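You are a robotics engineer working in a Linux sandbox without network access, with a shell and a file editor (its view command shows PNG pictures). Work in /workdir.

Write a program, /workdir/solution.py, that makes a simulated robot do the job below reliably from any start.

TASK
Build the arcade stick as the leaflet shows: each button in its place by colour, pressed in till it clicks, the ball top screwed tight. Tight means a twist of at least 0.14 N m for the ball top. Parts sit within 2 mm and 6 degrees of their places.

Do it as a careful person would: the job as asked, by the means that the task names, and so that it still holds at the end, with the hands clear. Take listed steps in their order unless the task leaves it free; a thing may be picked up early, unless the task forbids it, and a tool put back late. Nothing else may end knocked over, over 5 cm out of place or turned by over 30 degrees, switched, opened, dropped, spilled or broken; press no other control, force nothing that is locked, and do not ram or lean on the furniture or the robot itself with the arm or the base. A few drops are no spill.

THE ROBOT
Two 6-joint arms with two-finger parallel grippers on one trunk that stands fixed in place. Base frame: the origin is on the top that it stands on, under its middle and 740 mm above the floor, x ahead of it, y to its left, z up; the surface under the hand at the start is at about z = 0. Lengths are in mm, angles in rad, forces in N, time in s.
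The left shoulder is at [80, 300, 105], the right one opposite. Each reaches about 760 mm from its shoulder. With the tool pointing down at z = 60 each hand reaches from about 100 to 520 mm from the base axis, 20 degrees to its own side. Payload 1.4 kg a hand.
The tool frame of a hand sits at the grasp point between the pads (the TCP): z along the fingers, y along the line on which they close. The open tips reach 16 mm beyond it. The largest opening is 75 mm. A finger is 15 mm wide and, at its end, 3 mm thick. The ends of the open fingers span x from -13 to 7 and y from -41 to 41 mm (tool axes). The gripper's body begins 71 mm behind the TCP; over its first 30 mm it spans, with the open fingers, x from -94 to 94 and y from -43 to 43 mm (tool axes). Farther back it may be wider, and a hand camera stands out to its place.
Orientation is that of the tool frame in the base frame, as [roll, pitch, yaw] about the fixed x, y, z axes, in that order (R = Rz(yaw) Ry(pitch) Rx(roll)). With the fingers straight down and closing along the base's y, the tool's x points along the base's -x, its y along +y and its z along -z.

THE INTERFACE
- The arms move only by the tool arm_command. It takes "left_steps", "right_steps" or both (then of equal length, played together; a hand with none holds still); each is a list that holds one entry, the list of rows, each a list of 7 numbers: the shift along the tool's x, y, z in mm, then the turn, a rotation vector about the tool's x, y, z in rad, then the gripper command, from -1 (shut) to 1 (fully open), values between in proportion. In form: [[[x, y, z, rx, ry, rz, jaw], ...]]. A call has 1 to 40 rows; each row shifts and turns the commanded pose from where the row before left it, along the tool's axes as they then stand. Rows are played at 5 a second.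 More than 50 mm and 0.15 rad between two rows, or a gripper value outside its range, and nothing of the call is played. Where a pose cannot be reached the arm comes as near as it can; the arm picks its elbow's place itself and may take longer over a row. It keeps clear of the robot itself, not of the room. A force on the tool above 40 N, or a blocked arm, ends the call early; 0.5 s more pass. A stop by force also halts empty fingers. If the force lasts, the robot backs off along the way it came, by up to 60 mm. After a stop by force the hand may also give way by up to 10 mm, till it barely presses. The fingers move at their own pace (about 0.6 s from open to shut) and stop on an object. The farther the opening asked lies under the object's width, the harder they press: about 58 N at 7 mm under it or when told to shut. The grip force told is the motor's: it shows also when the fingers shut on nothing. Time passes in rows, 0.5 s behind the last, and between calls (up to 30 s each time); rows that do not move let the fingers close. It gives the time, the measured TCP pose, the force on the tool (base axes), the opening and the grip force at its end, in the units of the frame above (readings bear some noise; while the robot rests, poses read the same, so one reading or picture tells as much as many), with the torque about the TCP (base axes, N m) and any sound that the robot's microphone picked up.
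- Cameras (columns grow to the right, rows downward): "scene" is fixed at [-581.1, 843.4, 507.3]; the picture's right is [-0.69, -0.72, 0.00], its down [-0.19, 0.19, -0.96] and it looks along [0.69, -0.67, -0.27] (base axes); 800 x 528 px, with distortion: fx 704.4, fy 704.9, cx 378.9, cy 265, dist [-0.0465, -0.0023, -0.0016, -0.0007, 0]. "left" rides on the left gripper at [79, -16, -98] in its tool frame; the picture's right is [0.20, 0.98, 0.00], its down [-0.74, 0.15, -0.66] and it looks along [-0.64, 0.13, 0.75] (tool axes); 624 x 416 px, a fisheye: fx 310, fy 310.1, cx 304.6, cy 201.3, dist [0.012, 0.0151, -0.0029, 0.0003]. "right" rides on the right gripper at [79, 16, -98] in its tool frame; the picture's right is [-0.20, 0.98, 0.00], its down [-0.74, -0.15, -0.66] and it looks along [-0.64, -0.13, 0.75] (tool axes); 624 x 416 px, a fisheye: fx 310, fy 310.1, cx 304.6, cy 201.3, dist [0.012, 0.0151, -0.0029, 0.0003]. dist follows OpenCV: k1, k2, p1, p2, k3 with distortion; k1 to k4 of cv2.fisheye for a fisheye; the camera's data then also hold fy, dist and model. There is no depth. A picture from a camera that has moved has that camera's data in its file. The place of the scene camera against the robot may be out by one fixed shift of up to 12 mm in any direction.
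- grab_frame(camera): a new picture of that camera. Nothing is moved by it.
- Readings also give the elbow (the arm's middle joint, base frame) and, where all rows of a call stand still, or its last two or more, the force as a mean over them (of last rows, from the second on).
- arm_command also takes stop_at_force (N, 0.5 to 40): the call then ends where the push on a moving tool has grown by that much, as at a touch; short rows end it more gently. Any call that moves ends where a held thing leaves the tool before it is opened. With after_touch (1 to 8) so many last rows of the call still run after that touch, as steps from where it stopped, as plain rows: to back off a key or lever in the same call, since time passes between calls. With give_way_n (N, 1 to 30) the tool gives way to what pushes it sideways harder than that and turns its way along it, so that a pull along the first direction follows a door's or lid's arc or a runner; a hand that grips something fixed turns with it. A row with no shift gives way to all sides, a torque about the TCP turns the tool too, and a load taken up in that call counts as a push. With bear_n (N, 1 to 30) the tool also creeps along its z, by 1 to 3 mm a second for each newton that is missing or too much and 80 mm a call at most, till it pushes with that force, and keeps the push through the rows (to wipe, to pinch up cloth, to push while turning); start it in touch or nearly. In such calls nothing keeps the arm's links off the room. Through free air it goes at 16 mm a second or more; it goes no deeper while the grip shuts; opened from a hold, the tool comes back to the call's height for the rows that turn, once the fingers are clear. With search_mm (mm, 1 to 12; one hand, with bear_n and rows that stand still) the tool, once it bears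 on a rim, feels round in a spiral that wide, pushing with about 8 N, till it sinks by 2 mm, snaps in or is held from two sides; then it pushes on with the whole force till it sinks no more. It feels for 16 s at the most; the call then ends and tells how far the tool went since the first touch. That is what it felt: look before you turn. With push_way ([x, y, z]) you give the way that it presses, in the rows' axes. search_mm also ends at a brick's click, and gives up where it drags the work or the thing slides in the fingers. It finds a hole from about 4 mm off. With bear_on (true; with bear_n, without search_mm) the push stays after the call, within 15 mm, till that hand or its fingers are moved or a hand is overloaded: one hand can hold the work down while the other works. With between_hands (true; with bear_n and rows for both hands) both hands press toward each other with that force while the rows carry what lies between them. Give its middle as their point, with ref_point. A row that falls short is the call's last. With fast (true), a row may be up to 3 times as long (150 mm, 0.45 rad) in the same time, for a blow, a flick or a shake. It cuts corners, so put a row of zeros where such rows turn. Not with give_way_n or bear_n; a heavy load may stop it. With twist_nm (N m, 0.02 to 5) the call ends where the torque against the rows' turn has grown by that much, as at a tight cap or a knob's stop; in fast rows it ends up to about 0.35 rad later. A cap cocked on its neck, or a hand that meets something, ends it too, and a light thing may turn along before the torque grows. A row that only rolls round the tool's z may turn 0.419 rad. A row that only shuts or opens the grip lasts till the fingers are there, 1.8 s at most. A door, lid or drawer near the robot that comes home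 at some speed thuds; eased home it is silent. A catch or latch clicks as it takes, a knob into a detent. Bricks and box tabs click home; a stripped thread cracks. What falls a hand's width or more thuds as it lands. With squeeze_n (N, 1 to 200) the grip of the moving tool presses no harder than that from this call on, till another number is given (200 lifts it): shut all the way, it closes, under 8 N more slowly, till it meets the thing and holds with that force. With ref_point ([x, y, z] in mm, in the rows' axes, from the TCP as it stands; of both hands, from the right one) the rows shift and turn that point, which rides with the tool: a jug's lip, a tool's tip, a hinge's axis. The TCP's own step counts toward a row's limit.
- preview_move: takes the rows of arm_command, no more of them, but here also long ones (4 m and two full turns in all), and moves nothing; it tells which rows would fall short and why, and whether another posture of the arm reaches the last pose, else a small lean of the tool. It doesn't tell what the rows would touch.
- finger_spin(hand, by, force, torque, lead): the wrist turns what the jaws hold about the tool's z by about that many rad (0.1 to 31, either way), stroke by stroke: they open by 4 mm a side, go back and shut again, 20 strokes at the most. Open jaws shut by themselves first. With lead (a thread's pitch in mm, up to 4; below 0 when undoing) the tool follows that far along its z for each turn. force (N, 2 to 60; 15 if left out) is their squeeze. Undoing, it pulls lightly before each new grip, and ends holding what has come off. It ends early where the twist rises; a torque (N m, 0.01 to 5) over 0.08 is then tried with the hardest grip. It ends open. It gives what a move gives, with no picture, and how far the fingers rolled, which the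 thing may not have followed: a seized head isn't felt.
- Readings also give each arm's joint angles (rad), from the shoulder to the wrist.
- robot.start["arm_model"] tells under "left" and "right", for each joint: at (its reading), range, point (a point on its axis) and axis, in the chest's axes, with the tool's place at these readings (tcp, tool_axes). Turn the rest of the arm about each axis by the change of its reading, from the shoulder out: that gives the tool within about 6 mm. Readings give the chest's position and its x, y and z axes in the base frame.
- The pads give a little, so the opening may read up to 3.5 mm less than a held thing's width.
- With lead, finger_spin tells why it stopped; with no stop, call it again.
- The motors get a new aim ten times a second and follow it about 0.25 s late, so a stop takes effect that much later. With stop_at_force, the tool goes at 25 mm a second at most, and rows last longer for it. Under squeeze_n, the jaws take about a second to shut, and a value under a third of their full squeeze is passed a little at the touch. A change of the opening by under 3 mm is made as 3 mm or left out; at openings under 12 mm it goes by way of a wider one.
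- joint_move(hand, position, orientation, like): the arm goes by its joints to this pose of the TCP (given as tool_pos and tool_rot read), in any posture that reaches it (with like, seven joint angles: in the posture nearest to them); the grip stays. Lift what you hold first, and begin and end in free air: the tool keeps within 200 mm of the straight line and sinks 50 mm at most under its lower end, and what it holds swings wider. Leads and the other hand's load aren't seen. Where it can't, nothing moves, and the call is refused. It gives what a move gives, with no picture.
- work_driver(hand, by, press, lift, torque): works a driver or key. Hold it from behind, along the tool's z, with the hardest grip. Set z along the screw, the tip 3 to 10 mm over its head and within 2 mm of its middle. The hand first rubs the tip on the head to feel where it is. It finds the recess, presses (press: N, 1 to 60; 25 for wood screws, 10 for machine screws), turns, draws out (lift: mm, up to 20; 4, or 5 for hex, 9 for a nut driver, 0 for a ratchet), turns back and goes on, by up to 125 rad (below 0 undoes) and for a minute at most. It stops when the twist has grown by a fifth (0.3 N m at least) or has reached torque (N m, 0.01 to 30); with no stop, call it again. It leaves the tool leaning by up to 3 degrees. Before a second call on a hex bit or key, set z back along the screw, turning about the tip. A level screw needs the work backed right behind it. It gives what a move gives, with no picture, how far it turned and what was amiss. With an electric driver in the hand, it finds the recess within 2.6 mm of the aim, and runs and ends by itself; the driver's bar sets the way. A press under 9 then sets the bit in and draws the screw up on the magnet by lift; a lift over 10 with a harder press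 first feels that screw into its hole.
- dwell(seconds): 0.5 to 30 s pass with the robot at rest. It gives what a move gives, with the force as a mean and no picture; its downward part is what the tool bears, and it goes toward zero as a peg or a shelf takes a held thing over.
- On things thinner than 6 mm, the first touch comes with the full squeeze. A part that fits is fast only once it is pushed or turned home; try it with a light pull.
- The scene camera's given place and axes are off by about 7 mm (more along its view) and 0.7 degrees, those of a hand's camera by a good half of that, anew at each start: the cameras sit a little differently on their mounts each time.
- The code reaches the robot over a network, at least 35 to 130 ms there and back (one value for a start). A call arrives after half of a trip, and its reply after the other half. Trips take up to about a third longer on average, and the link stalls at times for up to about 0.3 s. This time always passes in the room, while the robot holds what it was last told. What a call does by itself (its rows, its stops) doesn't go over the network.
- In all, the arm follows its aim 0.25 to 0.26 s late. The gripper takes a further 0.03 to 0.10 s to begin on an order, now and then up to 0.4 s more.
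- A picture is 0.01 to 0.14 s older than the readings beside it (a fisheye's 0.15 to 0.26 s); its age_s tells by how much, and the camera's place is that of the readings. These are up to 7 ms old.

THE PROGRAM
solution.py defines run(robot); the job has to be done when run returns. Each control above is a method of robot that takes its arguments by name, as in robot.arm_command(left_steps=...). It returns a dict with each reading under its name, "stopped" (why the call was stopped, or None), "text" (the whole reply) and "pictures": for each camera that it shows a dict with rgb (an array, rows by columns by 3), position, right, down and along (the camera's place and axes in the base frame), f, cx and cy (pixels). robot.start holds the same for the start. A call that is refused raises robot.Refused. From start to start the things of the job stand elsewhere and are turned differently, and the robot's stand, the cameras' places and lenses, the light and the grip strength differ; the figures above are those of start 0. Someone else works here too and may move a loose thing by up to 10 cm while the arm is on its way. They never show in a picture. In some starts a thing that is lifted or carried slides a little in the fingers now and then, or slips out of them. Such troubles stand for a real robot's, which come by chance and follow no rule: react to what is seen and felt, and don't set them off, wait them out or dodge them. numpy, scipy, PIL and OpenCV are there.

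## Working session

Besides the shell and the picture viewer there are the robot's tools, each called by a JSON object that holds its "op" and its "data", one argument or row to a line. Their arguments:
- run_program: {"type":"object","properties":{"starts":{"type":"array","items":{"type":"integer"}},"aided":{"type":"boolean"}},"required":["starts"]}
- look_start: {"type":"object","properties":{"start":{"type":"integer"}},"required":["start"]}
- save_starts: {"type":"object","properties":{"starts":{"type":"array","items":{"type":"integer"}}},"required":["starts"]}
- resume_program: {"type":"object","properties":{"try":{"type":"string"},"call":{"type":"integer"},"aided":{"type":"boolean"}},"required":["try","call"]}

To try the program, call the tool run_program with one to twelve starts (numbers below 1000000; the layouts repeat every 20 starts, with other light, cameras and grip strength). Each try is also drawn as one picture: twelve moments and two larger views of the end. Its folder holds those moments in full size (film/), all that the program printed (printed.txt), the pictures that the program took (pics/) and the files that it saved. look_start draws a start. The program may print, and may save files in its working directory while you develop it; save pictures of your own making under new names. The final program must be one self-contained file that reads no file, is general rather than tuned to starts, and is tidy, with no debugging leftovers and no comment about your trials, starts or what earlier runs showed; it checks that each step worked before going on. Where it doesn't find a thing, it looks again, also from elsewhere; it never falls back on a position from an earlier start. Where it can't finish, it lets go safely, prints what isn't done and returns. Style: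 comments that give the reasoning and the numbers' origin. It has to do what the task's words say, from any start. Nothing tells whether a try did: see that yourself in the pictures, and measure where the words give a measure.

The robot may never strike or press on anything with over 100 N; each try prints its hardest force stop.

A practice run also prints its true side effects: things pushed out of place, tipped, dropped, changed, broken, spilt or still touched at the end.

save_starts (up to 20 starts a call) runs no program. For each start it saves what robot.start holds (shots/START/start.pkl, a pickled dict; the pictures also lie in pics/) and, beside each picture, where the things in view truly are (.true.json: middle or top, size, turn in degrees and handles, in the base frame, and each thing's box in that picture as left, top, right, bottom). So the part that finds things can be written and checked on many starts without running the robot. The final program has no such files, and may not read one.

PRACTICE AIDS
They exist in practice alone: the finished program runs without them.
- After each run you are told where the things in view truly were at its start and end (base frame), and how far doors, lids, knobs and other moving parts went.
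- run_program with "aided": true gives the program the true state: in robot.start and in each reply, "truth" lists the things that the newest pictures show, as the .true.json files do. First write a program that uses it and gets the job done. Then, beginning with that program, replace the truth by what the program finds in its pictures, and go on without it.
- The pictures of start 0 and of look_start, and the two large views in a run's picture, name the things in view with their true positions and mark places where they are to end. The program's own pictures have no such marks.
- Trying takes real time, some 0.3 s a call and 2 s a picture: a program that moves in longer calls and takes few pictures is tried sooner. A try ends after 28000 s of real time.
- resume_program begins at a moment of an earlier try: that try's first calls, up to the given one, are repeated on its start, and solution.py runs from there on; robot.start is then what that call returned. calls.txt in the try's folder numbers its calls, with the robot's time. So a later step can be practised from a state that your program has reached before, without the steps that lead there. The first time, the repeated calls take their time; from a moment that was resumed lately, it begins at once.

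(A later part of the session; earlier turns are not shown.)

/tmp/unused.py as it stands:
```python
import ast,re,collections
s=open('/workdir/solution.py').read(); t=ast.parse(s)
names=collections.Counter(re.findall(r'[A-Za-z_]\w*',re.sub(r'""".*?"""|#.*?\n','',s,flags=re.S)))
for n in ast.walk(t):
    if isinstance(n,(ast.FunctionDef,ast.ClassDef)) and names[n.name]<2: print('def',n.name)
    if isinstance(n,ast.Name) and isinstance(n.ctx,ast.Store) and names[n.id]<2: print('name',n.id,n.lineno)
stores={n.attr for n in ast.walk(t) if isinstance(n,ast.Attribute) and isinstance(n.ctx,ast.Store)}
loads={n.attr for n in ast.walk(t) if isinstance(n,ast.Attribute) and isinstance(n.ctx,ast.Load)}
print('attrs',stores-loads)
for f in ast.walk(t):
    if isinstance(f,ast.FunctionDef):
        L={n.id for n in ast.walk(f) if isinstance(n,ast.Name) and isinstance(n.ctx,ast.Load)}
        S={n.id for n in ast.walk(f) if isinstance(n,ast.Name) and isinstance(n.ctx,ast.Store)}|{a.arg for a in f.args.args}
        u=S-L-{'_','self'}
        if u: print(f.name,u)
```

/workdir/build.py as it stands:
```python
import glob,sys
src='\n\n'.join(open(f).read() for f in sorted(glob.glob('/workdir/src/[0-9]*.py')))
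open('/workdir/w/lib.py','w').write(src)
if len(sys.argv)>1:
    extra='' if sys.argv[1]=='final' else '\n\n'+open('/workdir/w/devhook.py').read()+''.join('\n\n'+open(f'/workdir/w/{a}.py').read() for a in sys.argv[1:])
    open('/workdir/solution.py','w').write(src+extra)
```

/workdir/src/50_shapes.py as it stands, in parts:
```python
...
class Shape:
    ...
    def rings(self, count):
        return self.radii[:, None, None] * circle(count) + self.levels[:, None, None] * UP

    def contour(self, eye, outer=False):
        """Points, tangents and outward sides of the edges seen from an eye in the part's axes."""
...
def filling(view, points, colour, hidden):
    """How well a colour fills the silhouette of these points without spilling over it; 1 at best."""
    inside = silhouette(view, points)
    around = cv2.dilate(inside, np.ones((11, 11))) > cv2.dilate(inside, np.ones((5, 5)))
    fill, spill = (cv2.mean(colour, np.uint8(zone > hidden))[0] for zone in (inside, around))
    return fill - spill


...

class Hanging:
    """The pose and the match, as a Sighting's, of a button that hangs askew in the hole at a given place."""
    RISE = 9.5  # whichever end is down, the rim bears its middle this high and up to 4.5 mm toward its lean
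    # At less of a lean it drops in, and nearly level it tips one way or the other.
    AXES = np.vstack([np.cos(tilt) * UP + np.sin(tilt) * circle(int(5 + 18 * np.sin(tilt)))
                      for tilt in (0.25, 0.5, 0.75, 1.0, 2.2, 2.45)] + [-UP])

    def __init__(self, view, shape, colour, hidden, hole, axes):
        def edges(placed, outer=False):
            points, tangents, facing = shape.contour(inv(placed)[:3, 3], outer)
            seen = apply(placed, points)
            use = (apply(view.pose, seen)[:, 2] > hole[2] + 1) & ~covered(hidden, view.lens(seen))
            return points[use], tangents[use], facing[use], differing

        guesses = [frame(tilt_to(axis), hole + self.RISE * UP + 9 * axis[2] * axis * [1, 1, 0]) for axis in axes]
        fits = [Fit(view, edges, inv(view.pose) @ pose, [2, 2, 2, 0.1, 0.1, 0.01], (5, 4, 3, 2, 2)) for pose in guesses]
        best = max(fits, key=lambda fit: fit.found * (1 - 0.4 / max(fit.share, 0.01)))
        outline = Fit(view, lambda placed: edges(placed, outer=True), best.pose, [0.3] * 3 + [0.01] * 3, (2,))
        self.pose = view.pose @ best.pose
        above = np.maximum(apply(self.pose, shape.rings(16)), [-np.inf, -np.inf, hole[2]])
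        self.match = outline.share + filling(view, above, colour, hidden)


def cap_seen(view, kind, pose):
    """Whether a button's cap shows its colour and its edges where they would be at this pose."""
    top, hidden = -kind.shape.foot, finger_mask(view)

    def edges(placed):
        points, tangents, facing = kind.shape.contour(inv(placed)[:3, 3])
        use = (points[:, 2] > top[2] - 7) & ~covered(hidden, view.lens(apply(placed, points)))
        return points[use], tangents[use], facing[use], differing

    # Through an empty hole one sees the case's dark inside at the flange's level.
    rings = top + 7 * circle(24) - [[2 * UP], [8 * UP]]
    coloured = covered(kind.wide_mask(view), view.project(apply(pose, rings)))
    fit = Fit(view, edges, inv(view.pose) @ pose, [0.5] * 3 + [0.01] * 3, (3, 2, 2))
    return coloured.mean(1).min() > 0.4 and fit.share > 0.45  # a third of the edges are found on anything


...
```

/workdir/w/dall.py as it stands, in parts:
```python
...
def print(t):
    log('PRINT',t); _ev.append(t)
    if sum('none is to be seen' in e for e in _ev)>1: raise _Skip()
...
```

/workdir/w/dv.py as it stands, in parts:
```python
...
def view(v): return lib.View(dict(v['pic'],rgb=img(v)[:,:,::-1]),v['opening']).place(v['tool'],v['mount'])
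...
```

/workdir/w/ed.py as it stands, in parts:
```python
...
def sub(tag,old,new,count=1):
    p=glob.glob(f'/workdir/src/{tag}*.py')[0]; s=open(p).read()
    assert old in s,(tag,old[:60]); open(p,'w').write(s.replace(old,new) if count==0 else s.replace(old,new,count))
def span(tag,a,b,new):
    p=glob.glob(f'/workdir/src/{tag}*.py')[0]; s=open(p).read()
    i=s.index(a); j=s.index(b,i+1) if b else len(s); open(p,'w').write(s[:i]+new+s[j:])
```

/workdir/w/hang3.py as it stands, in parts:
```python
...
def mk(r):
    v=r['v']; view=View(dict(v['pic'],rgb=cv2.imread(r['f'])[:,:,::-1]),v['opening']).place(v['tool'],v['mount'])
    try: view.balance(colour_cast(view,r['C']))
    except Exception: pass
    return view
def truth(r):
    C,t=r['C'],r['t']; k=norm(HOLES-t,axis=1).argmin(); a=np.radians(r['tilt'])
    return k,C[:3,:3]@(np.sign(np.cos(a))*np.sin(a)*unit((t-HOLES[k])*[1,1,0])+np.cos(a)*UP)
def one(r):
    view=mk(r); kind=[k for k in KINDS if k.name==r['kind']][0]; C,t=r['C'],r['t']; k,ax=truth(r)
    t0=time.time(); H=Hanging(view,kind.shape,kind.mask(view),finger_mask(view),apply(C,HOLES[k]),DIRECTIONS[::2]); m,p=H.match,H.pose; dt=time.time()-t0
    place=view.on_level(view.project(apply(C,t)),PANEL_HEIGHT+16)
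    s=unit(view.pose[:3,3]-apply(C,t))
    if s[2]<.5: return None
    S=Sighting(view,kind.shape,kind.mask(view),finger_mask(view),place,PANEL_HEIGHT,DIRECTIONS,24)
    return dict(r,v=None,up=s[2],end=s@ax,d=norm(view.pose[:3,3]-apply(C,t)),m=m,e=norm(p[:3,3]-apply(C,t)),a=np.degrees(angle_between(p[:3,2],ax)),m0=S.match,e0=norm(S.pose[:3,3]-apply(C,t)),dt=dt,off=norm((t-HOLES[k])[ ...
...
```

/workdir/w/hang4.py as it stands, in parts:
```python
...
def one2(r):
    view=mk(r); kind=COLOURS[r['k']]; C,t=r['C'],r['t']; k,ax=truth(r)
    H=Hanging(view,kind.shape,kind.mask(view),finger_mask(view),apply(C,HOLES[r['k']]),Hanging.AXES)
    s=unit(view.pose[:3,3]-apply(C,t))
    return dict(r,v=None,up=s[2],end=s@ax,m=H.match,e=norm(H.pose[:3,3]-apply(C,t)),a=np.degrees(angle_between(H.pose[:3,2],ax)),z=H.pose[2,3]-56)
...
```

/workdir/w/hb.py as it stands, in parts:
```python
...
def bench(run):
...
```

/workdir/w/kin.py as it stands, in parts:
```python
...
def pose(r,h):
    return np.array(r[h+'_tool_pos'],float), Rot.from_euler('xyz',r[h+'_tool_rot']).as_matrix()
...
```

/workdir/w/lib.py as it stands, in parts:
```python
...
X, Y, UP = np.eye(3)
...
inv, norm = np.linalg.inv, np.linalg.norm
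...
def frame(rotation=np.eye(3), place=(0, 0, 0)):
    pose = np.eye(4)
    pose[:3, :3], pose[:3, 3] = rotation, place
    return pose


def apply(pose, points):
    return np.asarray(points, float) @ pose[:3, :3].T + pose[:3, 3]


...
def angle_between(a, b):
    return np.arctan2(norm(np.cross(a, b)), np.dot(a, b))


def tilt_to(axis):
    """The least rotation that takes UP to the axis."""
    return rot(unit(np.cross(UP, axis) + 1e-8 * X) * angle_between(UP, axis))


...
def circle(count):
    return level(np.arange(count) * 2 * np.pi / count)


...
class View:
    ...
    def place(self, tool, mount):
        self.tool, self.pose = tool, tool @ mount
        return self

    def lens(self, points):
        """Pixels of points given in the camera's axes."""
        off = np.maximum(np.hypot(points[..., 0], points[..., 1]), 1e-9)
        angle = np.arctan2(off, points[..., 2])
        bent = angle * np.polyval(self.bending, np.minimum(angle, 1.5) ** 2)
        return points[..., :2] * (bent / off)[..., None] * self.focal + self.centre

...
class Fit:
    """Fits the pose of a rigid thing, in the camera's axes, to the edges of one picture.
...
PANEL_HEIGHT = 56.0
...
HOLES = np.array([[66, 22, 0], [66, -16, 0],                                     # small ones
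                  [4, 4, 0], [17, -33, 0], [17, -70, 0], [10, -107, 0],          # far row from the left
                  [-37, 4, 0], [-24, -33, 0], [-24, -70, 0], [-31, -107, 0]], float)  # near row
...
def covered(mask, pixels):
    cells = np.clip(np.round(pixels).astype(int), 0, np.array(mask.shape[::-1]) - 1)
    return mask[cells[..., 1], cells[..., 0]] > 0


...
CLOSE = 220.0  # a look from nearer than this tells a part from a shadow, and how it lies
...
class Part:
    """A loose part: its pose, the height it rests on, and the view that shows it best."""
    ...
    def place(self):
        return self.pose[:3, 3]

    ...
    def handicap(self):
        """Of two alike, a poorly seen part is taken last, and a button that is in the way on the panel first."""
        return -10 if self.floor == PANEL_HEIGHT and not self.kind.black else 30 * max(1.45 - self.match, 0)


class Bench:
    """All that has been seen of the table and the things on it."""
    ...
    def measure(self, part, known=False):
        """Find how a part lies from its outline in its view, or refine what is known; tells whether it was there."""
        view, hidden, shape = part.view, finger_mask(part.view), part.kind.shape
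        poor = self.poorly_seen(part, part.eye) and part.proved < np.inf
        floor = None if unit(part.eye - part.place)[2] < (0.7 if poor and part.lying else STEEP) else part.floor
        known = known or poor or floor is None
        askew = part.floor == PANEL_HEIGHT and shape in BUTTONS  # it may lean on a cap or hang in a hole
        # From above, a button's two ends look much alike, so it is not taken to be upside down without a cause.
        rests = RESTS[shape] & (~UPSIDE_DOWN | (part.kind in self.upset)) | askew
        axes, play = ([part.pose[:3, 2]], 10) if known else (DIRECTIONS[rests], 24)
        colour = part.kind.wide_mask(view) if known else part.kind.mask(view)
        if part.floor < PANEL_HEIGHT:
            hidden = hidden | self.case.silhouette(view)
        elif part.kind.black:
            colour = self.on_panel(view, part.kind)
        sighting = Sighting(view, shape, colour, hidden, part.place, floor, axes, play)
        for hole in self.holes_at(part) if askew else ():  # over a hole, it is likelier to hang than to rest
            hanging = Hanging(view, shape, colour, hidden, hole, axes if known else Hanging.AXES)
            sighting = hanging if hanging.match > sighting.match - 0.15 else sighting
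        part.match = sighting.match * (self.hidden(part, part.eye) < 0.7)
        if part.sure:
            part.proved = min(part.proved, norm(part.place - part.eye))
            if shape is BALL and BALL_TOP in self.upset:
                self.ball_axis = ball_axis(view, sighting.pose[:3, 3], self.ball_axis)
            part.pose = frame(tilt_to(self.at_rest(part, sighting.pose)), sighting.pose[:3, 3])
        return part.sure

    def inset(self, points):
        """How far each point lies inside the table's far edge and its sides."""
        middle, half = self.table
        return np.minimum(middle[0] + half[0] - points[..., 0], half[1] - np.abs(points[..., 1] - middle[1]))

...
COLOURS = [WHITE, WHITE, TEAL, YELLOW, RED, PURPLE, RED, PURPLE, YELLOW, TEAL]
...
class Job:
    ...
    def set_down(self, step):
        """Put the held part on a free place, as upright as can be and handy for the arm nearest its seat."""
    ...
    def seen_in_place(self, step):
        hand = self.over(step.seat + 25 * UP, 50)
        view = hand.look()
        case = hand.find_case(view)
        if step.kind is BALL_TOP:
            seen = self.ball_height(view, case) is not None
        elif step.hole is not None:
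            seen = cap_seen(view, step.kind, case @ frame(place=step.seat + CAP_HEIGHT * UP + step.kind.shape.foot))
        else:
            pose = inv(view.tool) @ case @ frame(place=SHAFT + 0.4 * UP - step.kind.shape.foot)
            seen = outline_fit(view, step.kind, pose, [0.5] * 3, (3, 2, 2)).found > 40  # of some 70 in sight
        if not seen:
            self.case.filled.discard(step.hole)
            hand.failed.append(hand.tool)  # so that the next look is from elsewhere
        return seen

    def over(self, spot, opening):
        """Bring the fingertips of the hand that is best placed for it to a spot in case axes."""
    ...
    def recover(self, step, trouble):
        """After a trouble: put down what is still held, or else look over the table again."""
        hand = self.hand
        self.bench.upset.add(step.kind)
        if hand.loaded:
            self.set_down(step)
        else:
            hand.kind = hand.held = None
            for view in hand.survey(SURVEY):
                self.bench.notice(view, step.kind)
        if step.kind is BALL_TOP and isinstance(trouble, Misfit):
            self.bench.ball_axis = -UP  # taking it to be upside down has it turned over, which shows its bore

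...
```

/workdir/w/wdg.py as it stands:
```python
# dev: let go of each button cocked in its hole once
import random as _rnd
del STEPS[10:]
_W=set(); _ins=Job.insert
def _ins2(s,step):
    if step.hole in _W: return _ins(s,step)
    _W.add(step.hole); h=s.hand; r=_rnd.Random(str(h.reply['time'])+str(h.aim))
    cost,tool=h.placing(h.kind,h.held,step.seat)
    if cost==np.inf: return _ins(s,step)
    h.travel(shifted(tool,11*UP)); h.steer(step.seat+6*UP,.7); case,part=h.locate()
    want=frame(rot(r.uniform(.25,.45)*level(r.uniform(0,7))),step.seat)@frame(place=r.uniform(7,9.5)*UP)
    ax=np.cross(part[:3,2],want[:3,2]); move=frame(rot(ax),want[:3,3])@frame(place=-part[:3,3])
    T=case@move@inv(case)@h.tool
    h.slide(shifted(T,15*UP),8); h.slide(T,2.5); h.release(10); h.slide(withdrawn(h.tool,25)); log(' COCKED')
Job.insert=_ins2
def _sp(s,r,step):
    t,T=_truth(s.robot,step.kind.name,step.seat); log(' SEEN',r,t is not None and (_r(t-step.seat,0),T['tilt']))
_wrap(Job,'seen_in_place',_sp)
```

```bash
cd /workdir/w
cat > e_.py <<'E'
from ed import *
span('50','class Hanging:','def cap_seen(','''class Hanging:
    """The pose and the match, as a Sighting's, of a button that hangs askew in the hole at a given place.

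    Its axis may be `known` from an earlier look; another one then has to explain clearly more of the edges.
    """
    RISE = 9.5  # whichever end is down, the rim bears its middle this high and up to 4.5 mm toward its lean
    # At less of a lean it drops in, and from nearly level it tips one way or the other.
    AXES = np.vstack([np.cos(tilt) * UP + np.sin(tilt) * circle(int(5 + 18 * np.sin(tilt)))
                      for tilt in (0.25, 0.5, 0.75, 1.0, 2.2, 2.45)] + [-UP])

    def __init__(self, view, shape, colour, hidden, hole, known):
        def edges(placed, outer=False):
            points, tangents, facing = shape.contour(inv(placed)[:3, 3], outer)
            seen = apply(placed, points)
            use = (apply(view.pose, seen)[:, 2] > hole[2] + 1) & ~covered(hidden, view.lens(seen))
            return points[use], tangents[use], facing[use], differing

        def fitted(axis, weight):
            guess = frame(tilt_to(axis), hole + self.RISE * UP + 9 * axis[2] * axis * [1, 1, 0])
            fit = Fit(view, edges, inv(view.pose) @ guess, [2, 2, 2, 0.1, 0.1, 0.01], (5, 4, 3, 2, 2))
            return weight * fit.found * fit.share, fit.pose

        _, best = max([fitted(axis, 1.4) for axis in known] + [fitted(axis, 1) for axis in self.AXES],
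                      key=lambda entry: entry[0])
        outline = Fit(view, lambda placed: edges(placed, outer=True), best, [0.3] * 3 + [0.01] * 3, (2,))
        self.pose = view.pose @ best
        above = np.maximum(apply(self.pose, shape.rings(16)), [-np.inf, -np.inf, hole[2]])
        self.match = outline.share + filling(view, above, colour, hidden)


''')
sub('60','hole, axes if known else Hanging.AXES)','hole, axes if known else [])')
sub('60','return -10 if self.floor','return -20 if self.floor')
sub('80','''        """After a trouble: put down what is still held, or else look over the table again."""
        hand = self.hand
        self.bench.upset.add(step.kind)
        if hand.loaded:
            self.set_down(step)
        else:
            hand.kind''','''        """After a trouble: put down what is still held, and look for a part that has fallen or blocks the hole."""
        hand, held = self.hand, self.hand.loaded
        self.bench.upset.add(step.kind)
        if held:
            self.set_down(step)
        if not held or step.hole is not None:
            hand.kind''')
E
cat ed.py; python3 e_.py; grep -c "def cap_seen" ../src/50_shapes.py; python3 ../build.py
sed -i 's/,Hanging.AXES)/,[])/' hang4.py; sed -i 's/,DIRECTIONS\[::2\])/,[])/' hang3.py; OMP_NUM_THREADS=1 python3 hang4.py
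```

```text
import glob
def sub(tag,old,new,count=1):
    p=glob.glob(f'/workdir/src/{tag}*.py')[0]; s=open(p).read()
    assert old in s,(tag,old[:60]); open(p,'w').write(s.replace(old,new) if count==0 else s.replace(old,new,count))
def span(tag,a,b,new):
    p=glob.glob(f'/workdir/src/{tag}*.py')[0]; s=open(p).read()
    i=s.index(a); j=s.index(b,i+1) if b else len(s); open(p,'w').write(s[:i]+new+s[j:])
1
pos 81 [0.9 1.2 1.6 1.7] good 78 up [0.6 0.7 0.8]
neg 59 [(np.float64(0.95), 9), (np.float64(0.95), 10), (np.float64(0.96), 11), (np.float64(1.0), 6), (np.float64(1.02), 13), (np.float64(1.03), 11), (np.float64(1.04), 9), (np.float64(1.06), 9), (np.float64(1.06), 11), (np.float64(1.06), 12), (np.float64(1.09), 9), (np.float64(1.09), 11), (np.float64(1.12), 8), (np.float64(1.13), 11)]
401 104 whit 23 end 0.80 m 1.17 e 1.5 a 3
405 280 whit 27 end 0.92 m 1.21 e 1.3 a 9
405 468 teal 30 end 0.78 m 1.15 e 2.5 a 0
405 767 purp 20 end 0.79 m 1.21 e 0.3 a 7
405 985 teal 26 end 0.70 m 1.20 e 1.7 a 29
410 585 yell 21 end 0.89 m 1.46 e 5.6 a 25
410 634 teal 14 end 0.48 m 1.06 e 1.0 a 2
410 651 teal 14 end 0.49 m 1.21 e 1.2 a 2
415 99 whit 15 end 0.67 m 0.90 e 2.0 a 6
415 267 yell 23 end 0.88 m 1.55 e 0.9 a 20
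```

```bash
cd /workdir; python3 build.py final; python3 /tmp/unused.py; cp solution.py /tmp/solution_044.py; rm -rf /tmp/src_044; cp -r src /tmp/src_044; sed -i 's/^del STEPS\[10:\]/del STEPS[7:]/' w/wdg.py; python3 build.py trace wdg; python3 -c "import runpy;runpy.run_path('solution.py')" && echo ok
```

```text
def run
attrs set()
ok
```

{"op": "run_program", "data": {
  "starts": [405,415,403,412],
  "aided": true
}}

```text
start 405: the program ran to its end; ended at 1143 s after 623 calls; force stops 0; side effects: none; picture: runs/044_start405/film.png
truly, at the start (base frame, mm): shaft sleeve middle [232.0, 248.0, 17.0], turned 60.0 degrees; dust washer middle [245.0, 306.0, 12.0], turned -90.0 degrees; teal button middle [430.0, 276.0, 20.0], turned -90.0 degrees; yellow button middle [401.0, -232.0, 20.0], turned 174.0 degrees; red button middle [335.0, 354.0, 20.0], turned -63.0 degrees; purple button middle [305.0, -104.0, 20.0], turned -90.0 degrees; red button middle [435.0, -104.0, 20.0], turned -90.0 degrees; purple button middle [483.0, 367.0, 20.0], turned 64.0 degrees; yellow button middle [277.0, -201.0, 20.0], turned 87.0 degrees; teal button middle [350.0, 287.0, 20.0], turned -30.0 degrees; small white button middle [405.0, 387.0, 20.0], turned -95.0 degrees; small white button middle [523.0, -219.0, 16.0], turned 6.0 degrees; ball top middle [370.0, -104.0, 21.0], turned -90.0 degrees; arcade stick case middle [350.0, 86.0, 48.0], turned -90.0 degrees; arcade stick leaflet middle [624.0, 179.0, 133.0], turned -89.0 degrees; arcade kit mat middle [350.0, 86.0, 7.0], turned -90.0 degrees
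truly, at the end (base frame, mm): shaft sleeve middle [232.0, 248.0, 17.0], turned 60.0 degrees; dust washer middle [245.0, 306.0, 12.0], turned -90.0 degrees; teal button middle [354.0, 90.0, 48.0], turned -44.0 degrees; yellow button middle [401.0, -232.0, 20.0], turned 174.0 degrees; red button middle [313.0, 90.0, 48.0], turned 161.0 degrees; purple button middle [360.0, -21.0, 48.0], turned 9.0 degrees; red button middle [367.0, 16.0, 48.0], turned -139.0 degrees; purple button middle [483.0, 367.0, 20.0], turned 64.0 degrees; yellow button middle [367.0, 53.0, 48.0], turned 46.0 degrees; teal button middle [350.0, 287.0, 20.0], turned -30.0 degrees; small white button middle [416.0, 108.0, 48.0], turned 175.0 degrees; small white button middle [416.0, 70.0, 48.0], turned 24.0 degrees; ball top middle [370.0, -104.0, 21.0], turned -90.0 degrees; microfibre cloth middle [335.0, 562.0, 15.0], its own corners [[419.0, 530.0, 9.0], [357.0, 585.0, 1.0], [215.0, 610.0, 1.0], [357.0, 459.0, 1.0]], 26% lying open; arcade stick case middle [350.0, 86.0, 48.0], turned -90.0 degrees; arcade stick leaflet middle [624.0, 179.0, 133.0], turned -89.0 degrees
white button: a line leaves the left arm's reach; trying again
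white button: it is not seen in its place; trying again
teal button: it is not seen in its place; trying again
yellow button: it is not seen in its place; trying again
yellow button: held as it is, it cannot be brought to its place; trying again
red button: it is not seen in its place; trying again
purple button: it is not seen in its place; trying again
red button: it is not seen in its place; trying again
The arcade stick is built.

start 415: the program ran to its end; ended at 920 s after 508 calls; force stops 0; side effects: none; picture: runs/044_start415/film.png
truly, at the start (base frame, mm): shaft sleeve middle [274.0, 277.0, 17.0], turned 73.0 degrees; dust washer middle [195.0, 306.0, 12.0], turned -90.0 degrees; teal button middle [380.0, 276.0, 20.0], turned -90.0 degrees; yellow button middle [335.0, -170.0, 20.0], turned -128.0 degrees; red button middle [185.0, 359.0, 20.0], turned -29.0 degrees; purple button middle [171.0, -41.0, 20.0], turned -86.0 degrees; red button middle [408.0, -106.0, 20.0], turned 0.0 degrees; purple button middle [410.0, 380.0, 20.0], turned -26.0 degrees; yellow button middle [234.0, -202.0, 20.0], turned -173.0 degrees; teal button middle [315.0, 276.0, 20.0], turned -90.0 degrees; small white button middle [320.0, 341.0, 20.0], turned -90.0 degrees; small white button middle [350.0, -229.0, 20.0], turned -169.0 degrees; ball top middle [320.0, -104.0, 21.0], turned -90.0 degrees; arcade stick case middle [300.0, 86.0, 48.0], turned -90.0 degrees; arcade kit mat middle [300.0, 86.0, 7.0], turned -90.0 degrees; microfibre cloth middle [285.0, 562.0, 15.0], its own corners [[369.0, 530.0, 9.0], [307.0, 585.0, 1.0], [165.0, 610.0, 1.0], [307.0, 459.0, 1.0]], 26% lying open
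truly, at the end (base frame, mm): shaft sleeve middle [274.0, 277.0, 17.0], turned 73.0 degrees; dust washer middle [195.0, 306.0, 12.0], turned -90.0 degrees; teal button middle [380.0, 276.0, 20.0], turned -90.0 degrees; yellow button middle [335.0, -170.0, 20.0], turned -128.0 degrees; red button middle [317.0, 16.0, 48.0], turned -178.0 degrees; purple button middle [171.0, -41.0, 20.0], turned -86.0 degrees; red button middle [263.0, 90.0, 48.0], turned 16.0 degrees; purple button middle [310.0, -21.0, 48.0], turned -102.0 degrees; yellow button middle [317.0, 53.0, 48.0], turned -86.0 degrees; teal button middle [304.0, 90.0, 48.0], turned -159.0 degrees; small white button middle [366.0, 108.0, 48.0], turned -134.0 degrees; small white button middle [366.0, 70.0, 48.0], turned -108.0 degrees; ball top middle [320.0, -104.0, 21.0], turned -90.0 degrees; microfibre cloth middle [285.0, 562.0, 15.0], its own corners [[369.0, 530.0, 9.0], [307.0, 585.0, 1.0], [165.0, 610.0, 1.0], [307.0, 459.0, 1.0]], 26% lying open; arcade stick case middle [300.0, 86.0, 48.0], turned -90.0 degrees; arcade kit mat middle [300.0, 86.0, 7.0], turned -90.0 degrees
white button: a line leaves the right arm's reach; trying again
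teal button: it is not seen in its place; trying again
yellow button: it is not seen in its place; trying again
red button: it is not seen in its place; trying again
purple button: it is not seen in its place; trying again
red button: it is not seen in its place; trying again
The arcade stick is built.

start 403: the program ran to its end; ended at 1090 s after 621 calls; force stops 0; side effects: none; picture: runs/044_start403/film.png
truly, at the start (base frame, mm): shaft sleeve middle [268.0, 123.0, 17.0], turned -63.0 degrees; dust washer middle [195.0, 156.0, 12.0], turned -90.0 degrees; teal button middle [415.0, 122.0, 20.0], turned 44.0 degrees; yellow button middle [320.0, -319.0, 20.0], turned -90.0 degrees; red button middle [257.0, 273.0, 16.0], turned -3.0 degrees; purple button middle [152.0, -222.0, 18.0], turned -131.0 degrees; red button middle [385.0, -254.0, 20.0], turned -90.0 degrees; purple button middle [427.0, 189.0, 20.0], turned -28.0 degrees; yellow button middle [226.0, -331.0, 20.0], turned -57.0 degrees; teal button middle [315.0, 126.0, 20.0], turned -90.0 degrees; small white button middle [329.0, 210.0, 20.0], turned -23.0 degrees; small white button middle [396.0, -327.0, 20.0], turned 16.0 degrees; ball top middle [320.0, -254.0, 21.0], turned -90.0 degrees; microfibre cloth middle [285.0, 412.0, 15.0], its own corners [[369.0, 380.0, 9.0], [307.0, 435.0, 1.0], [165.0, 460.0, 1.0], [307.0, 309.0, 1.0]], 26% lying open; arcade stick case middle [300.0, -64.0, 48.0], turned -90.0 degrees; arcade stick leaflet middle [562.0, -69.0, 133.0], turned -90.0 degrees
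truly, at the end (base frame, mm): shaft sleeve middle [268.0, 123.0, 17.0], turned -63.0 degrees; dust washer middle [195.0, 156.0, 12.0], turned -90.0 degrees; teal button middle [304.0, -60.0, 48.0], turned 27.0 degrees; yellow button middle [320.0, -319.0, 20.0], turned -90.0 degrees; red button middle [263.0, -60.0, 48.0], turned -1.0 degrees; purple button middle [310.0, -171.0, 48.0], turned 122.0 degrees; red button middle [317.0, -134.0, 48.0], turned 135.0 degrees; purple button middle [427.0, 189.0, 20.0], turned -28.0 degrees; yellow button middle [317.0, -97.0, 48.0], turned 1.0 degrees; teal button middle [315.0, 126.0, 20.0], turned -90.0 degrees; small white button middle [366.0, -80.0, 48.0], turned -85.0 degrees; small white button middle [366.0, -42.0, 48.0], turned 92.0 degrees; ball top middle [320.0, -254.0, 21.0], turned -90.0 degrees; microfibre cloth middle [285.0, 412.0, 15.0], its own corners [[369.0, 380.0, 9.0], [307.0, 435.0, 1.0], [165.0, 460.0, 1.0], [307.0, 309.0, 1.0]], 26% lying open; arcade stick case middle [300.0, -64.0, 48.0], turned -90.0 degrees; arcade kit mat middle [300.0, -64.0, 7.0], turned -90.0 degrees
white button: a line leaves the right arm's reach; trying again
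white button: it is not seen in its place; trying again
teal button: it is not seen in its place; trying again
yellow button: it is not seen in its place; trying again
red button: it is not seen in its place; trying again
purple button: it is not seen in its place; trying again
red button: it is not seen in its place; trying again
The arcade stick is built.

start 412: the program ran to its end; ended at 1110 s after 595 calls; force stops 0; side effects: none; picture: runs/044_start412/film.png
truly, at the start (base frame, mm): shaft sleeve middle [478.0, 337.0, 17.0], turned 137.0 degrees; dust washer middle [245.0, 306.0, 12.0], turned -90.0 degrees; teal button middle [477.0, 284.0, 20.0], turned 167.0 degrees; yellow button middle [375.0, -219.0, 20.0], turned -16.0 degrees; red button middle [308.0, 303.0, 20.0], turned -45.0 degrees; purple button middle [320.0, -146.0, 20.0], turned -104.0 degrees; red button middle [435.0, -104.0, 20.0], turned -90.0 degrees; purple button middle [426.0, 396.0, 20.0], turned -42.0 degrees; yellow button middle [271.0, -200.0, 20.0], turned 143.0 degrees; teal button middle [365.0, 276.0, 20.0], turned -90.0 degrees; small white button middle [370.0, 359.0, 20.0], turned 108.0 degrees; small white button middle [516.0, -148.0, 16.0], turned -101.0 degrees; ball top middle [370.0, -104.0, 21.0], turned -90.0 degrees; arcade stick case middle [350.0, 86.0, 48.0], turned -90.0 degrees; arcade kit mat middle [350.0, 86.0, 7.0], turned -90.0 degrees; arcade stick leaflet middle [615.0, 119.0, 133.0], turned -89.0 degrees
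truly, at the end (base frame, mm): shaft sleeve middle [477.0, 336.0, 17.0], turned 137.0 degrees; dust washer middle [244.0, 305.0, 12.0], turned -90.0 degrees; teal button middle [476.0, 283.0, 20.0], turned 167.0 degrees; yellow button middle [366.0, 52.0, 48.0], turned 74.0 degrees; red button middle [312.0, 89.0, 48.0], turned -58.0 degrees; purple button middle [359.0, -22.0, 48.0], turned -58.0 degrees; red button middle [366.0, 15.0, 48.0], turned -87.0 degrees; purple button middle [425.0, 395.0, 20.0], turned -42.0 degrees; yellow button middle [270.0, -201.0, 20.0], turned 143.0 degrees; teal button middle [353.0, 89.0, 48.0], turned -177.0 degrees; small white button middle [415.0, 107.0, 48.0], turned -30.0 degrees; small white button middle [415.0, 69.0, 48.0], turned -163.0 degrees; ball top middle [369.0, -105.0, 21.0], turned -90.0 degrees; microfibre cloth middle [335.0, 562.0, 15.0], its own corners [[419.0, 530.0, 9.0], [357.0, 585.0, 1.0], [215.0, 610.0, 1.0], [357.0, 459.0, 1.0]], 26% lying open; arcade stick case middle [349.0, 85.0, 48.0], turned -90.0 degrees; arcade kit mat middle [349.0, 85.0, 7.0], turned -90.0 degrees
white button: it is not seen in its place; trying again
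white button: the panel is not to be seen; trying again
white button: a line leaves the left arm's reach; trying again
teal button: it is not seen in its place; trying again
yellow button: a line leaves the right arm's reach; trying again
red button: it is not seen in its place; trying again
purple button: a line leaves the right arm's reach; trying again
red button: it is not seen in its place; trying again
The arcade stick is built.
```

```bash
cd /workdir; f=runs/044_start412/dev.txt; n=$(grep -n "COCKED" $f | head -1 | cut -d: -f1); sed -n "$n,$((n+52))p" $f | cut -c1-140 | grep -v travel
```

```text
[82 212s]  COCKED
[84 217s]  SEEN False ([-4.0, 2.0, 9.0], 37)
[86 222s]  SEEN False ([-4.0, 2.0, 9.0], 37)
[86 222s]  in_place False [62. 24.  9.]
[86 222s]   recover
[101 253s]  SEEN False ([-4.0, 2.0, 9.0], 37)
[103 259s]  SEEN False ([-4.0, 2.0, 9.0], 37)
[103 259s]  in_place False [62. 24.  9.]
[106 266s]  meas white v106 d155 True 1.64 [523.0, -149.0, 16.0] tilt 1/0 err [-1.0, 0.1, 0.4]
[110 271s]  meas white v110 d137 False 1.18 [523.0, -149.0, 16.0] tilt 0/0 err [-1.0, 0.1, 0.4]
[113 276s]  grip 25.6 moved [-0.5, -0.0, -0.1] 0.65 [1.9, -0.0, 16.1] [-0.48, -0.0, -0.88] F [-0.5, -0.2, -0.8]
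[113 276s]   insert
[115 285s]   loc 0.19 foot [2.5, 2.3, 27.1] slid [-0.0, -0.0, 0.1] tilt 2/1 err [-1.4, 0.1, 1.3] Fz 10.4
[117 293s]   loc 0.29 foot [28.2, 1.0, 13.7] slid [-0.0, -0.1, -1.6] tilt 6/35 err [5.3, -0.7, -4.3] Fz 11.1
[119 300s]   loc 0.28 foot [17.7, 4.3, 12.6] slid [0.0, 0.2, -1.7] tilt 4/37 err [5.5, -0.3, -4.3] Fz 11.5
[121 307s]   loc 0.30 foot [17.8, 3.0, 12.7] slid [0.0, -0.1, -1.6] tilt 4/37 err [5.4, -0.2, -4.2] Fz 13.8
[123 315s] TROUBLE in locate the panel is not to be seen
[123 315s]   recover
[123 315s]   set_down
[128 418s]  meas white v128 d166 True 1.49 [153.0, 23.0, 13.0] tilt 96/85 err [-0.8, 2.6, 0.4]
[131 424s]  meas white v131 d367 True 1.81 [406.0, 93.0, 69.0] tilt 80/85 err [0.7, 1.7, 1.4]
[143 443s]  SEEN False ([-17.0, -13.0, 12.0], 85)
[146 450s]  SEEN False ([-17.0, -13.0, 12.0], 85)
[146 450s]  in_place False [49.  9. 12.]
[148 455s]  meas white v148 d176 True 1.75 [406.0, 93.0, 68.0] tilt 95/85 err [-0.3, -1.8, 0.5]
[151 462s]  meas white v151 d156 False 0.51 [406.0, 93.0, 68.0] tilt 94/85 err [-1.6, -0.9, 0.5]
[155 467s]  meas white v155 d141 False 0.34 [406.0, 93.0, 68.0] tilt 92/85 err [-1.6, -0.9, 0.5]
[158 472s]  grip 25.2 moved [0.0, -0.3, 1.4] 0.45 [-7.6, -0.3, 13.7] [0.89, 0.0, -0.46] F [-0.3, 0.8, -0.7]
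[158 472s]  NOT DIRECT
[158 472s]   set_down
[163 512s]  meas white v163 d174 True 1.89 [148.0, -57.0, 16.0] tilt 17/0 err [-0.2, -3.2, 0.2]
[166 523s]  meas white v166 d159 True 1.68 [149.0, -57.0, 17.0] tilt 1/0 err [1.5, -1.9, 0.7]
[170 529s]  meas white v170 d134 True 1.47 [150.0, -56.0, 17.0] tilt 0/0 err [1.1, -1.0, 0.8]
[173 535s]  grip 25.2 moved [0.2, -0.1, -0.0] 0.69 [-0.2, -0.1, 17.2] [-0.21, 0.0, -0.98] F [0.5, -0.6, -0.7]
[173 535s]   insert
[175 543s]   loc 0.80 foot [-0.8, 1.2, 10.7] slid [0.1, 0.0, 0.8] tilt 0/1 err [-0.7, 0.3, 0.8] Fz 0.2
[177 547s]   loc 0.80 foot [-0.3, 0.0, 7.1] slid [0.1, 0.0, 0.8] tilt 0/1 err [-0.4, -0.0, 0.3] Fz 0.6
[183 559s]  SEEN True ([0.0, 0.0, -7.0], 0)
```

```bash
cd /workdir/w
cat > e_.py <<'E'
from ed import *
sub('60','''    def inset(self, points):''','''    def check_hole(self, view, kind, hole):
        """List a button that is plainly seen to hang in this hole; from afar, a white one blends with the print."""
        part = Part(kind, apply(self.case.pose, HOLES[hole] + Hanging.RISE * UP), PANEL_HEIGHT, view, CLOSE)
        if self.measure(part) and part.match > 1.25:  # a cap that is down in the hole comes to 1.1
            self.parts = [other for other in self.parts if norm(other.place - part.place) > 15] + [part]

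    def inset(self, points):''')
sub('80','''        if not seen:
            self.case.filled.discard(step.hole)
            hand.failed.append(hand.tool)  # so that the next look is from elsewhere
''','''        if not seen:
            hand.failed.append(hand.tool)  # so that the next look is from elsewhere
        if not seen and step.hole is not None:
            self.case.filled.discard(step.hole)
            self.bench.check_hole(view, step.kind, step.hole)
''')
E
python3 e_.py; python3 ../build.py
cat > hang5.py <<'E'
from hang4 import *
def one3(r):
    view=mk(r); kind=COLOURS[r['k']]; C,t=r['C'],r['t']; k,ax=truth(r)
    B=Bench(); B.case.pose=B.mat=C; B.case.filled=set(range(r['k'])); B.check_hole(view,kind,r['k'])
    p=B.parts and B.parts[0]
    return dict(r,v=None,got=bool(p),m=p and p.match,e=p and norm(p.place-apply(C,t)),a=p and np.degrees(angle_between(p.pose[:3,2],ax)))
if __name__=='__main__':
    R=sum(Pool(4).map(load2,sorted(glob.glob('/workdir/runs/04[34]_*'))),[]); R=Pool(4).map(one3,R)
    P=[r for r in R if 5<r['t'][2]<11.5]; N=[r for r in R if not 5<r['t'][2]<11.5]
    print('pos',len(P),'got',sum(r['got'] for r in P),'good',sum(r['got'] and r['a']<15 and r['e']<5 for r in P),'neg',len(N),[(r['run'],r['n'],r['kind'],r['tilt'],(r['t']-HOLES[r['k']]),round(r['m'],2),round(r['e'])) for r in N if r['got']])
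    print([(r['run'],r['n'],int(r['got'])) for r in P if 'white' in r['kind']])
E
time OMP_NUM_THREADS=1 python3 hang5.py
```

```text
pos 145 got 131 good 126 neg 98 [('415', 503, 'red button', 0, array([ 0.,  0., -7.]), np.float64(1.34), 15)]
[('401', 87, 1), ('401', 89, 1), ('401', 104, 0), ('405', 84, 1), ('405', 86, 1), ('405', 101, 1), ('405', 263, 1), ('405', 265, 1), ('405', 280, 0), ('410', 86, 1), ('410', 88, 1), ('410', 103, 1), ('410', 178, 1), ('410', 180, 1), ('410', 195, 1), ('415', 82, 1), ('415', 84, 1), ('415', 99, 0), ('415', 101, 1), ('403', 149, 1), ('403', 151, 1), ('403', 166, 0), ('405', 148, 0), ('405', 150, 0), ('405', 165, 0), ('412', 84, 1), ('412', 86, 0), ('412', 101, 1), ('415', 82, 1)]
real	5m49.952s
user	11m16.328s
sys	0m0.756s
```

```bash
cd /workdir; python3 build.py final; python3 /tmp/unused.py; cp solution.py /tmp/solution_045.py; rm -rf /tmp/src_045; cp -r src /tmp/src_045; sed -i 's/^del STEPS\[7:\]/del STEPS[3:]/' w/wdg.py; python3 build.py trace wdg; python3 -c "import runpy;runpy.run_path('solution.py')" && echo ok
```

```text
def run
attrs set()
ok
```

{"op": "run_program", "data": {
  "starts": [412,406],
  "aided": true
}}

```text
start 412: the program ran to its end; ended at 511 s after 274 calls; force stops 0; side effects: none; picture: runs/045_start412/film.png
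truly, at the start (base frame, mm): shaft sleeve middle [478.0, 337.0, 17.0], turned 137.0 degrees; dust washer middle [245.0, 306.0, 12.0], turned -90.0 degrees; teal button middle [477.0, 284.0, 20.0], turned 167.0 degrees; yellow button middle [375.0, -219.0, 20.0], turned -16.0 degrees; red button middle [308.0, 303.0, 20.0], turned -45.0 degrees; purple button middle [320.0, -146.0, 20.0], turned -104.0 degrees; red button middle [435.0, -104.0, 20.0], turned -90.0 degrees; purple button middle [426.0, 396.0, 20.0], turned -42.0 degrees; yellow button middle [271.0, -200.0, 20.0], turned 143.0 degrees; teal button middle [365.0, 276.0, 20.0], turned -90.0 degrees; small white button middle [370.0, 359.0, 20.0], turned 108.0 degrees; small white button middle [516.0, -148.0, 16.0], turned -101.0 degrees; ball top middle [370.0, -104.0, 21.0], turned -90.0 degrees; arcade stick case middle [350.0, 86.0, 48.0], turned -90.0 degrees; arcade kit mat middle [350.0, 86.0, 7.0], turned -90.0 degrees; arcade stick leaflet middle [615.0, 119.0, 133.0], turned -89.0 degrees
truly, at the end (base frame, mm): shaft sleeve middle [478.0, 337.0, 17.0], turned 137.0 degrees; dust washer middle [245.0, 306.0, 12.0], turned -90.0 degrees; teal button middle [354.0, 90.0, 48.0], turned -133.0 degrees; yellow button middle [375.0, -219.0, 20.0], turned -16.0 degrees; red button middle [308.0, 303.0, 20.0], turned -45.0 degrees; purple button middle [320.0, -146.0, 20.0], turned -104.0 degrees; red button middle [435.0, -104.0, 20.0], turned -90.0 degrees; purple button middle [426.0, 396.0, 20.0], turned -42.0 degrees; yellow button middle [271.0, -200.0, 20.0], turned 144.0 degrees; teal button middle [365.0, 276.0, 20.0], turned -90.0 degrees; small white button middle [416.0, 70.0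, 48.0], turned 75.0 degrees; small white button middle [416.0, 108.0, 48.0], turned -70.0 degrees; ball top middle [370.0, -104.0, 21.0], turned -90.0 degrees; microfibre cloth middle [335.0, 562.0, 15.0], its own corners [[419.0, 530.0, 9.0], [357.0, 585.0, 1.0], [215.0, 610.0, 1.0], [357.0, 459.0, 1.0]], 26% lying open; arcade stick case middle [350.0, 86.0, 48.0], turned -90.0 degrees; arcade kit mat middle [350.0, 86.0, 7.0], turned -90.0 degrees
white button: a line leaves the left arm's reach; trying again
white button: a line leaves the left arm's reach; trying again
teal button: it is not seen in its place; trying again
The arcade stick is built.

start 406: the program ran to its end; ended at 561 s after 307 calls; force stops 1, the hardest at 45 N; side effects: none; picture: runs/045_start406/film.png
truly, at the start (base frame, mm): shaft sleeve middle [201.0, 356.0, 13.0], turned 73.0 degrees; dust washer middle [245.0, 306.0, 12.0], turned -90.0 degrees; teal button middle [496.0, 186.0, 19.0], turned -150.0 degrees; yellow button middle [392.0, -219.0, 20.0], turned 171.0 degrees; red button middle [305.0, 341.0, 20.0], turned -90.0 degrees; purple button middle [305.0, -104.0, 20.0], turned -90.0 degrees; red button middle [435.0, -104.0, 20.0], turned -90.0 degrees; purple button middle [435.0, 341.0, 20.0], turned -90.0 degrees; yellow button middle [283.0, -216.0, 20.0], turned 78.0 degrees; teal button middle [365.0, 276.0, 20.0], turned -90.0 degrees; small white button middle [370.0, 341.0, 20.0], turned -90.0 degrees; small white button middle [557.0, -193.0, 16.0], turned 12.0 degrees; ball top middle [370.0, -104.0, 21.0], turned -90.0 degrees; arcade stick case middle [350.0, 86.0, 48.0], turned -90.0 degrees; arcade kit mat middle [350.0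, 86.0, 7.0], turned -90.0 degrees; microfibre cloth middle [335.0, 562.0, 15.0], its own corners [[419.0, 530.0, 9.0], [357.0, 585.0, 1.0], [215.0, 610.0, 1.0], [357.0, 459.0, 1.0]], 26% lying open
truly, at the end (base frame, mm): shaft sleeve middle [201.0, 356.0, 13.0], turned 73.0 degrees; dust washer middle [245.0, 306.0, 12.0], turned -90.0 degrees; teal button middle [496.0, 186.0, 19.0], turned -150.0 degrees; yellow button middle [392.0, -219.0, 20.0], turned 170.0 degrees; red button middle [305.0, 341.0, 20.0], turned -90.0 degrees; purple button middle [305.0, -104.0, 20.0], turned -90.0 degrees; red button middle [435.0, -104.0, 20.0], turned -90.0 degrees; purple button middle [435.0, 341.0, 20.0], turned -90.0 degrees; yellow button middle [283.0, -216.0, 20.0], turned 78.0 degrees; teal button middle [354.0, 90.0, 48.0], turned 0.0 degrees; small white button middle [416.0, 70.0, 48.0], turned -132.0 degrees; small white button middle [416.0, 108.0, 48.0], turned 150.0 degrees; ball top middle [370.0, -104.0, 21.0], turned -90.0 degrees; microfibre cloth middle [335.0, 562.0, 15.0], its own corners [[419.0, 530.0, 9.0], [357.0, 585.0, 1.0], [215.0, 610.0, 1.0], [357.0, 459.0, 1.0]], 26% lying open; arcade stick case middle [350.0, 86.0, 48.0], turned -90.0 degrees; arcade kit mat middle [350.0, 86.0, 7.0], turned -90.0 degrees
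white button: a line leaves the right arm's reach; trying again
white button: it is not seen in its place; trying again
white button: the left arm stopped: stopped in row 8 (left hand): the force on the tool passed its limit at 45 N (the readings are from after the stop); the commanded pose is now the measured one; trying again
teal button: it is not seen in its place; trying again
The arcade stick is built.
```

```bash
cd /workdir; f=runs/045_start406/dev.txt; n=$(grep -n "45 N" $f | head -1 | cut -d: -f1); sed -n "$((n-18)),$((n+8))p" $f | cut -c1-200
```

```text
[150 466s]   loc 0.57 foot [-0.0, -0.2, 5.4] slid [-0.0, -0.1, -0.0] tilt 0/0 err [0.8, 0.3, -0.5] Fz 0.2
[151 469s]   loc 0.61 foot [-0.1, -0.2, 5.3] slid [-0.0, -0.0, -0.1] tilt 0/0 err [0.8, 0.4, -0.6] Fz 0.2
[155 486s]  COCKED
[155 486s]  travel L [411.0, 72.0, 95.0] pitch 0.30 roll 0.00 j6 0.1 slack 0.54
[157 494s]  meas white v157 d147 True 1.15 [416.0, 66.0, 64.0] tilt 14/19 err [1.1, -0.2, -1.2]
[157 494s]  SEEN False ([-2.0, -2.0, 9.0], 19)
[157 494s]  travel L [413.0, 75.0, 94.0] pitch 0.30 roll 0.00 j6 -0.4 slack 0.50
[159 505s]  meas white v159 d138 True 1.58 [411.0, 70.0, 69.0] tilt 77/19 err [-5.1, -1.1, 4.0]
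[159 505s]  SEEN False ([-2.0, -2.0, 9.0], 19)
[159 505s]  in_place False [ 64. -18.   9.]
[159 505s]   recover
[172 543s]  travel L [410.0, 68.0, 94.0] pitch 0.30 roll 0.00 j6 0.6 slack 0.48
[174 554s]  meas white v174 d147 True 1.09 [416.0, 67.0, 62.0] tilt 2/19 err [1.2, 0.8, -2.7]
[174 554s]  SEEN False ([-2.0, -2.0, 9.0], 19)
[174 554s]  travel L [417.0, 76.0, 95.0] pitch 0.30 roll 0.00 j6 -1.0 slack 0.36
[176 566s]  SEEN True ([-2.0, -2.0, 9.0], 19)
[176 566s]  in_place True [ 64. -18.   9.]
[176 566s]  travel L [416.0, 75.0, 86.0] pitch 0.30 roll 0.00 j6 -1.0 slack 0.40
[179 578s]    > arm_command {} [410.6, 75.3, 95.2] F [-1.4, 1.0, 13.5] M [-0.01, -0.02, 0.04] w 0.8 4.5 ['stopped in row 8 (left hand): the force on the tool passed its limit at 45 N (the readings are
[180 580s] TROUBLE in slide the left arm stopped: stopped in row 8 (left hand): the force on the tool passed its limit at 45 N (the readings are from after the stop); the commanded pose is now the mea
[180 580s]   recover
[193 609s]  travel L [416.0, 75.0, 93.0] pitch 0.30 roll 0.00 j6 -1.0 slack 0.37
[195 617s]  meas white v195 d146 True 1.55 [414.0, 67.0, 65.0] tilt 73/19 err [-1.2, -0.5, 0.2]
[195 617s]  SEEN False ([-2.0, -3.0, 9.0], 19)
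[195 617s]  travel L [411.0, 65.0, 95.0] pitch 0.20 roll 0.00 j6 1.1 slack 0.25
[197 633s]  meas white v197 d143 True 0.95 [415.0, 67.0, 65.0] tilt 6/19 err [0.9, 0.6, 0.4]
[197 633s]  SEEN False ([-2.0, -3.0, 9.0], 19)
```

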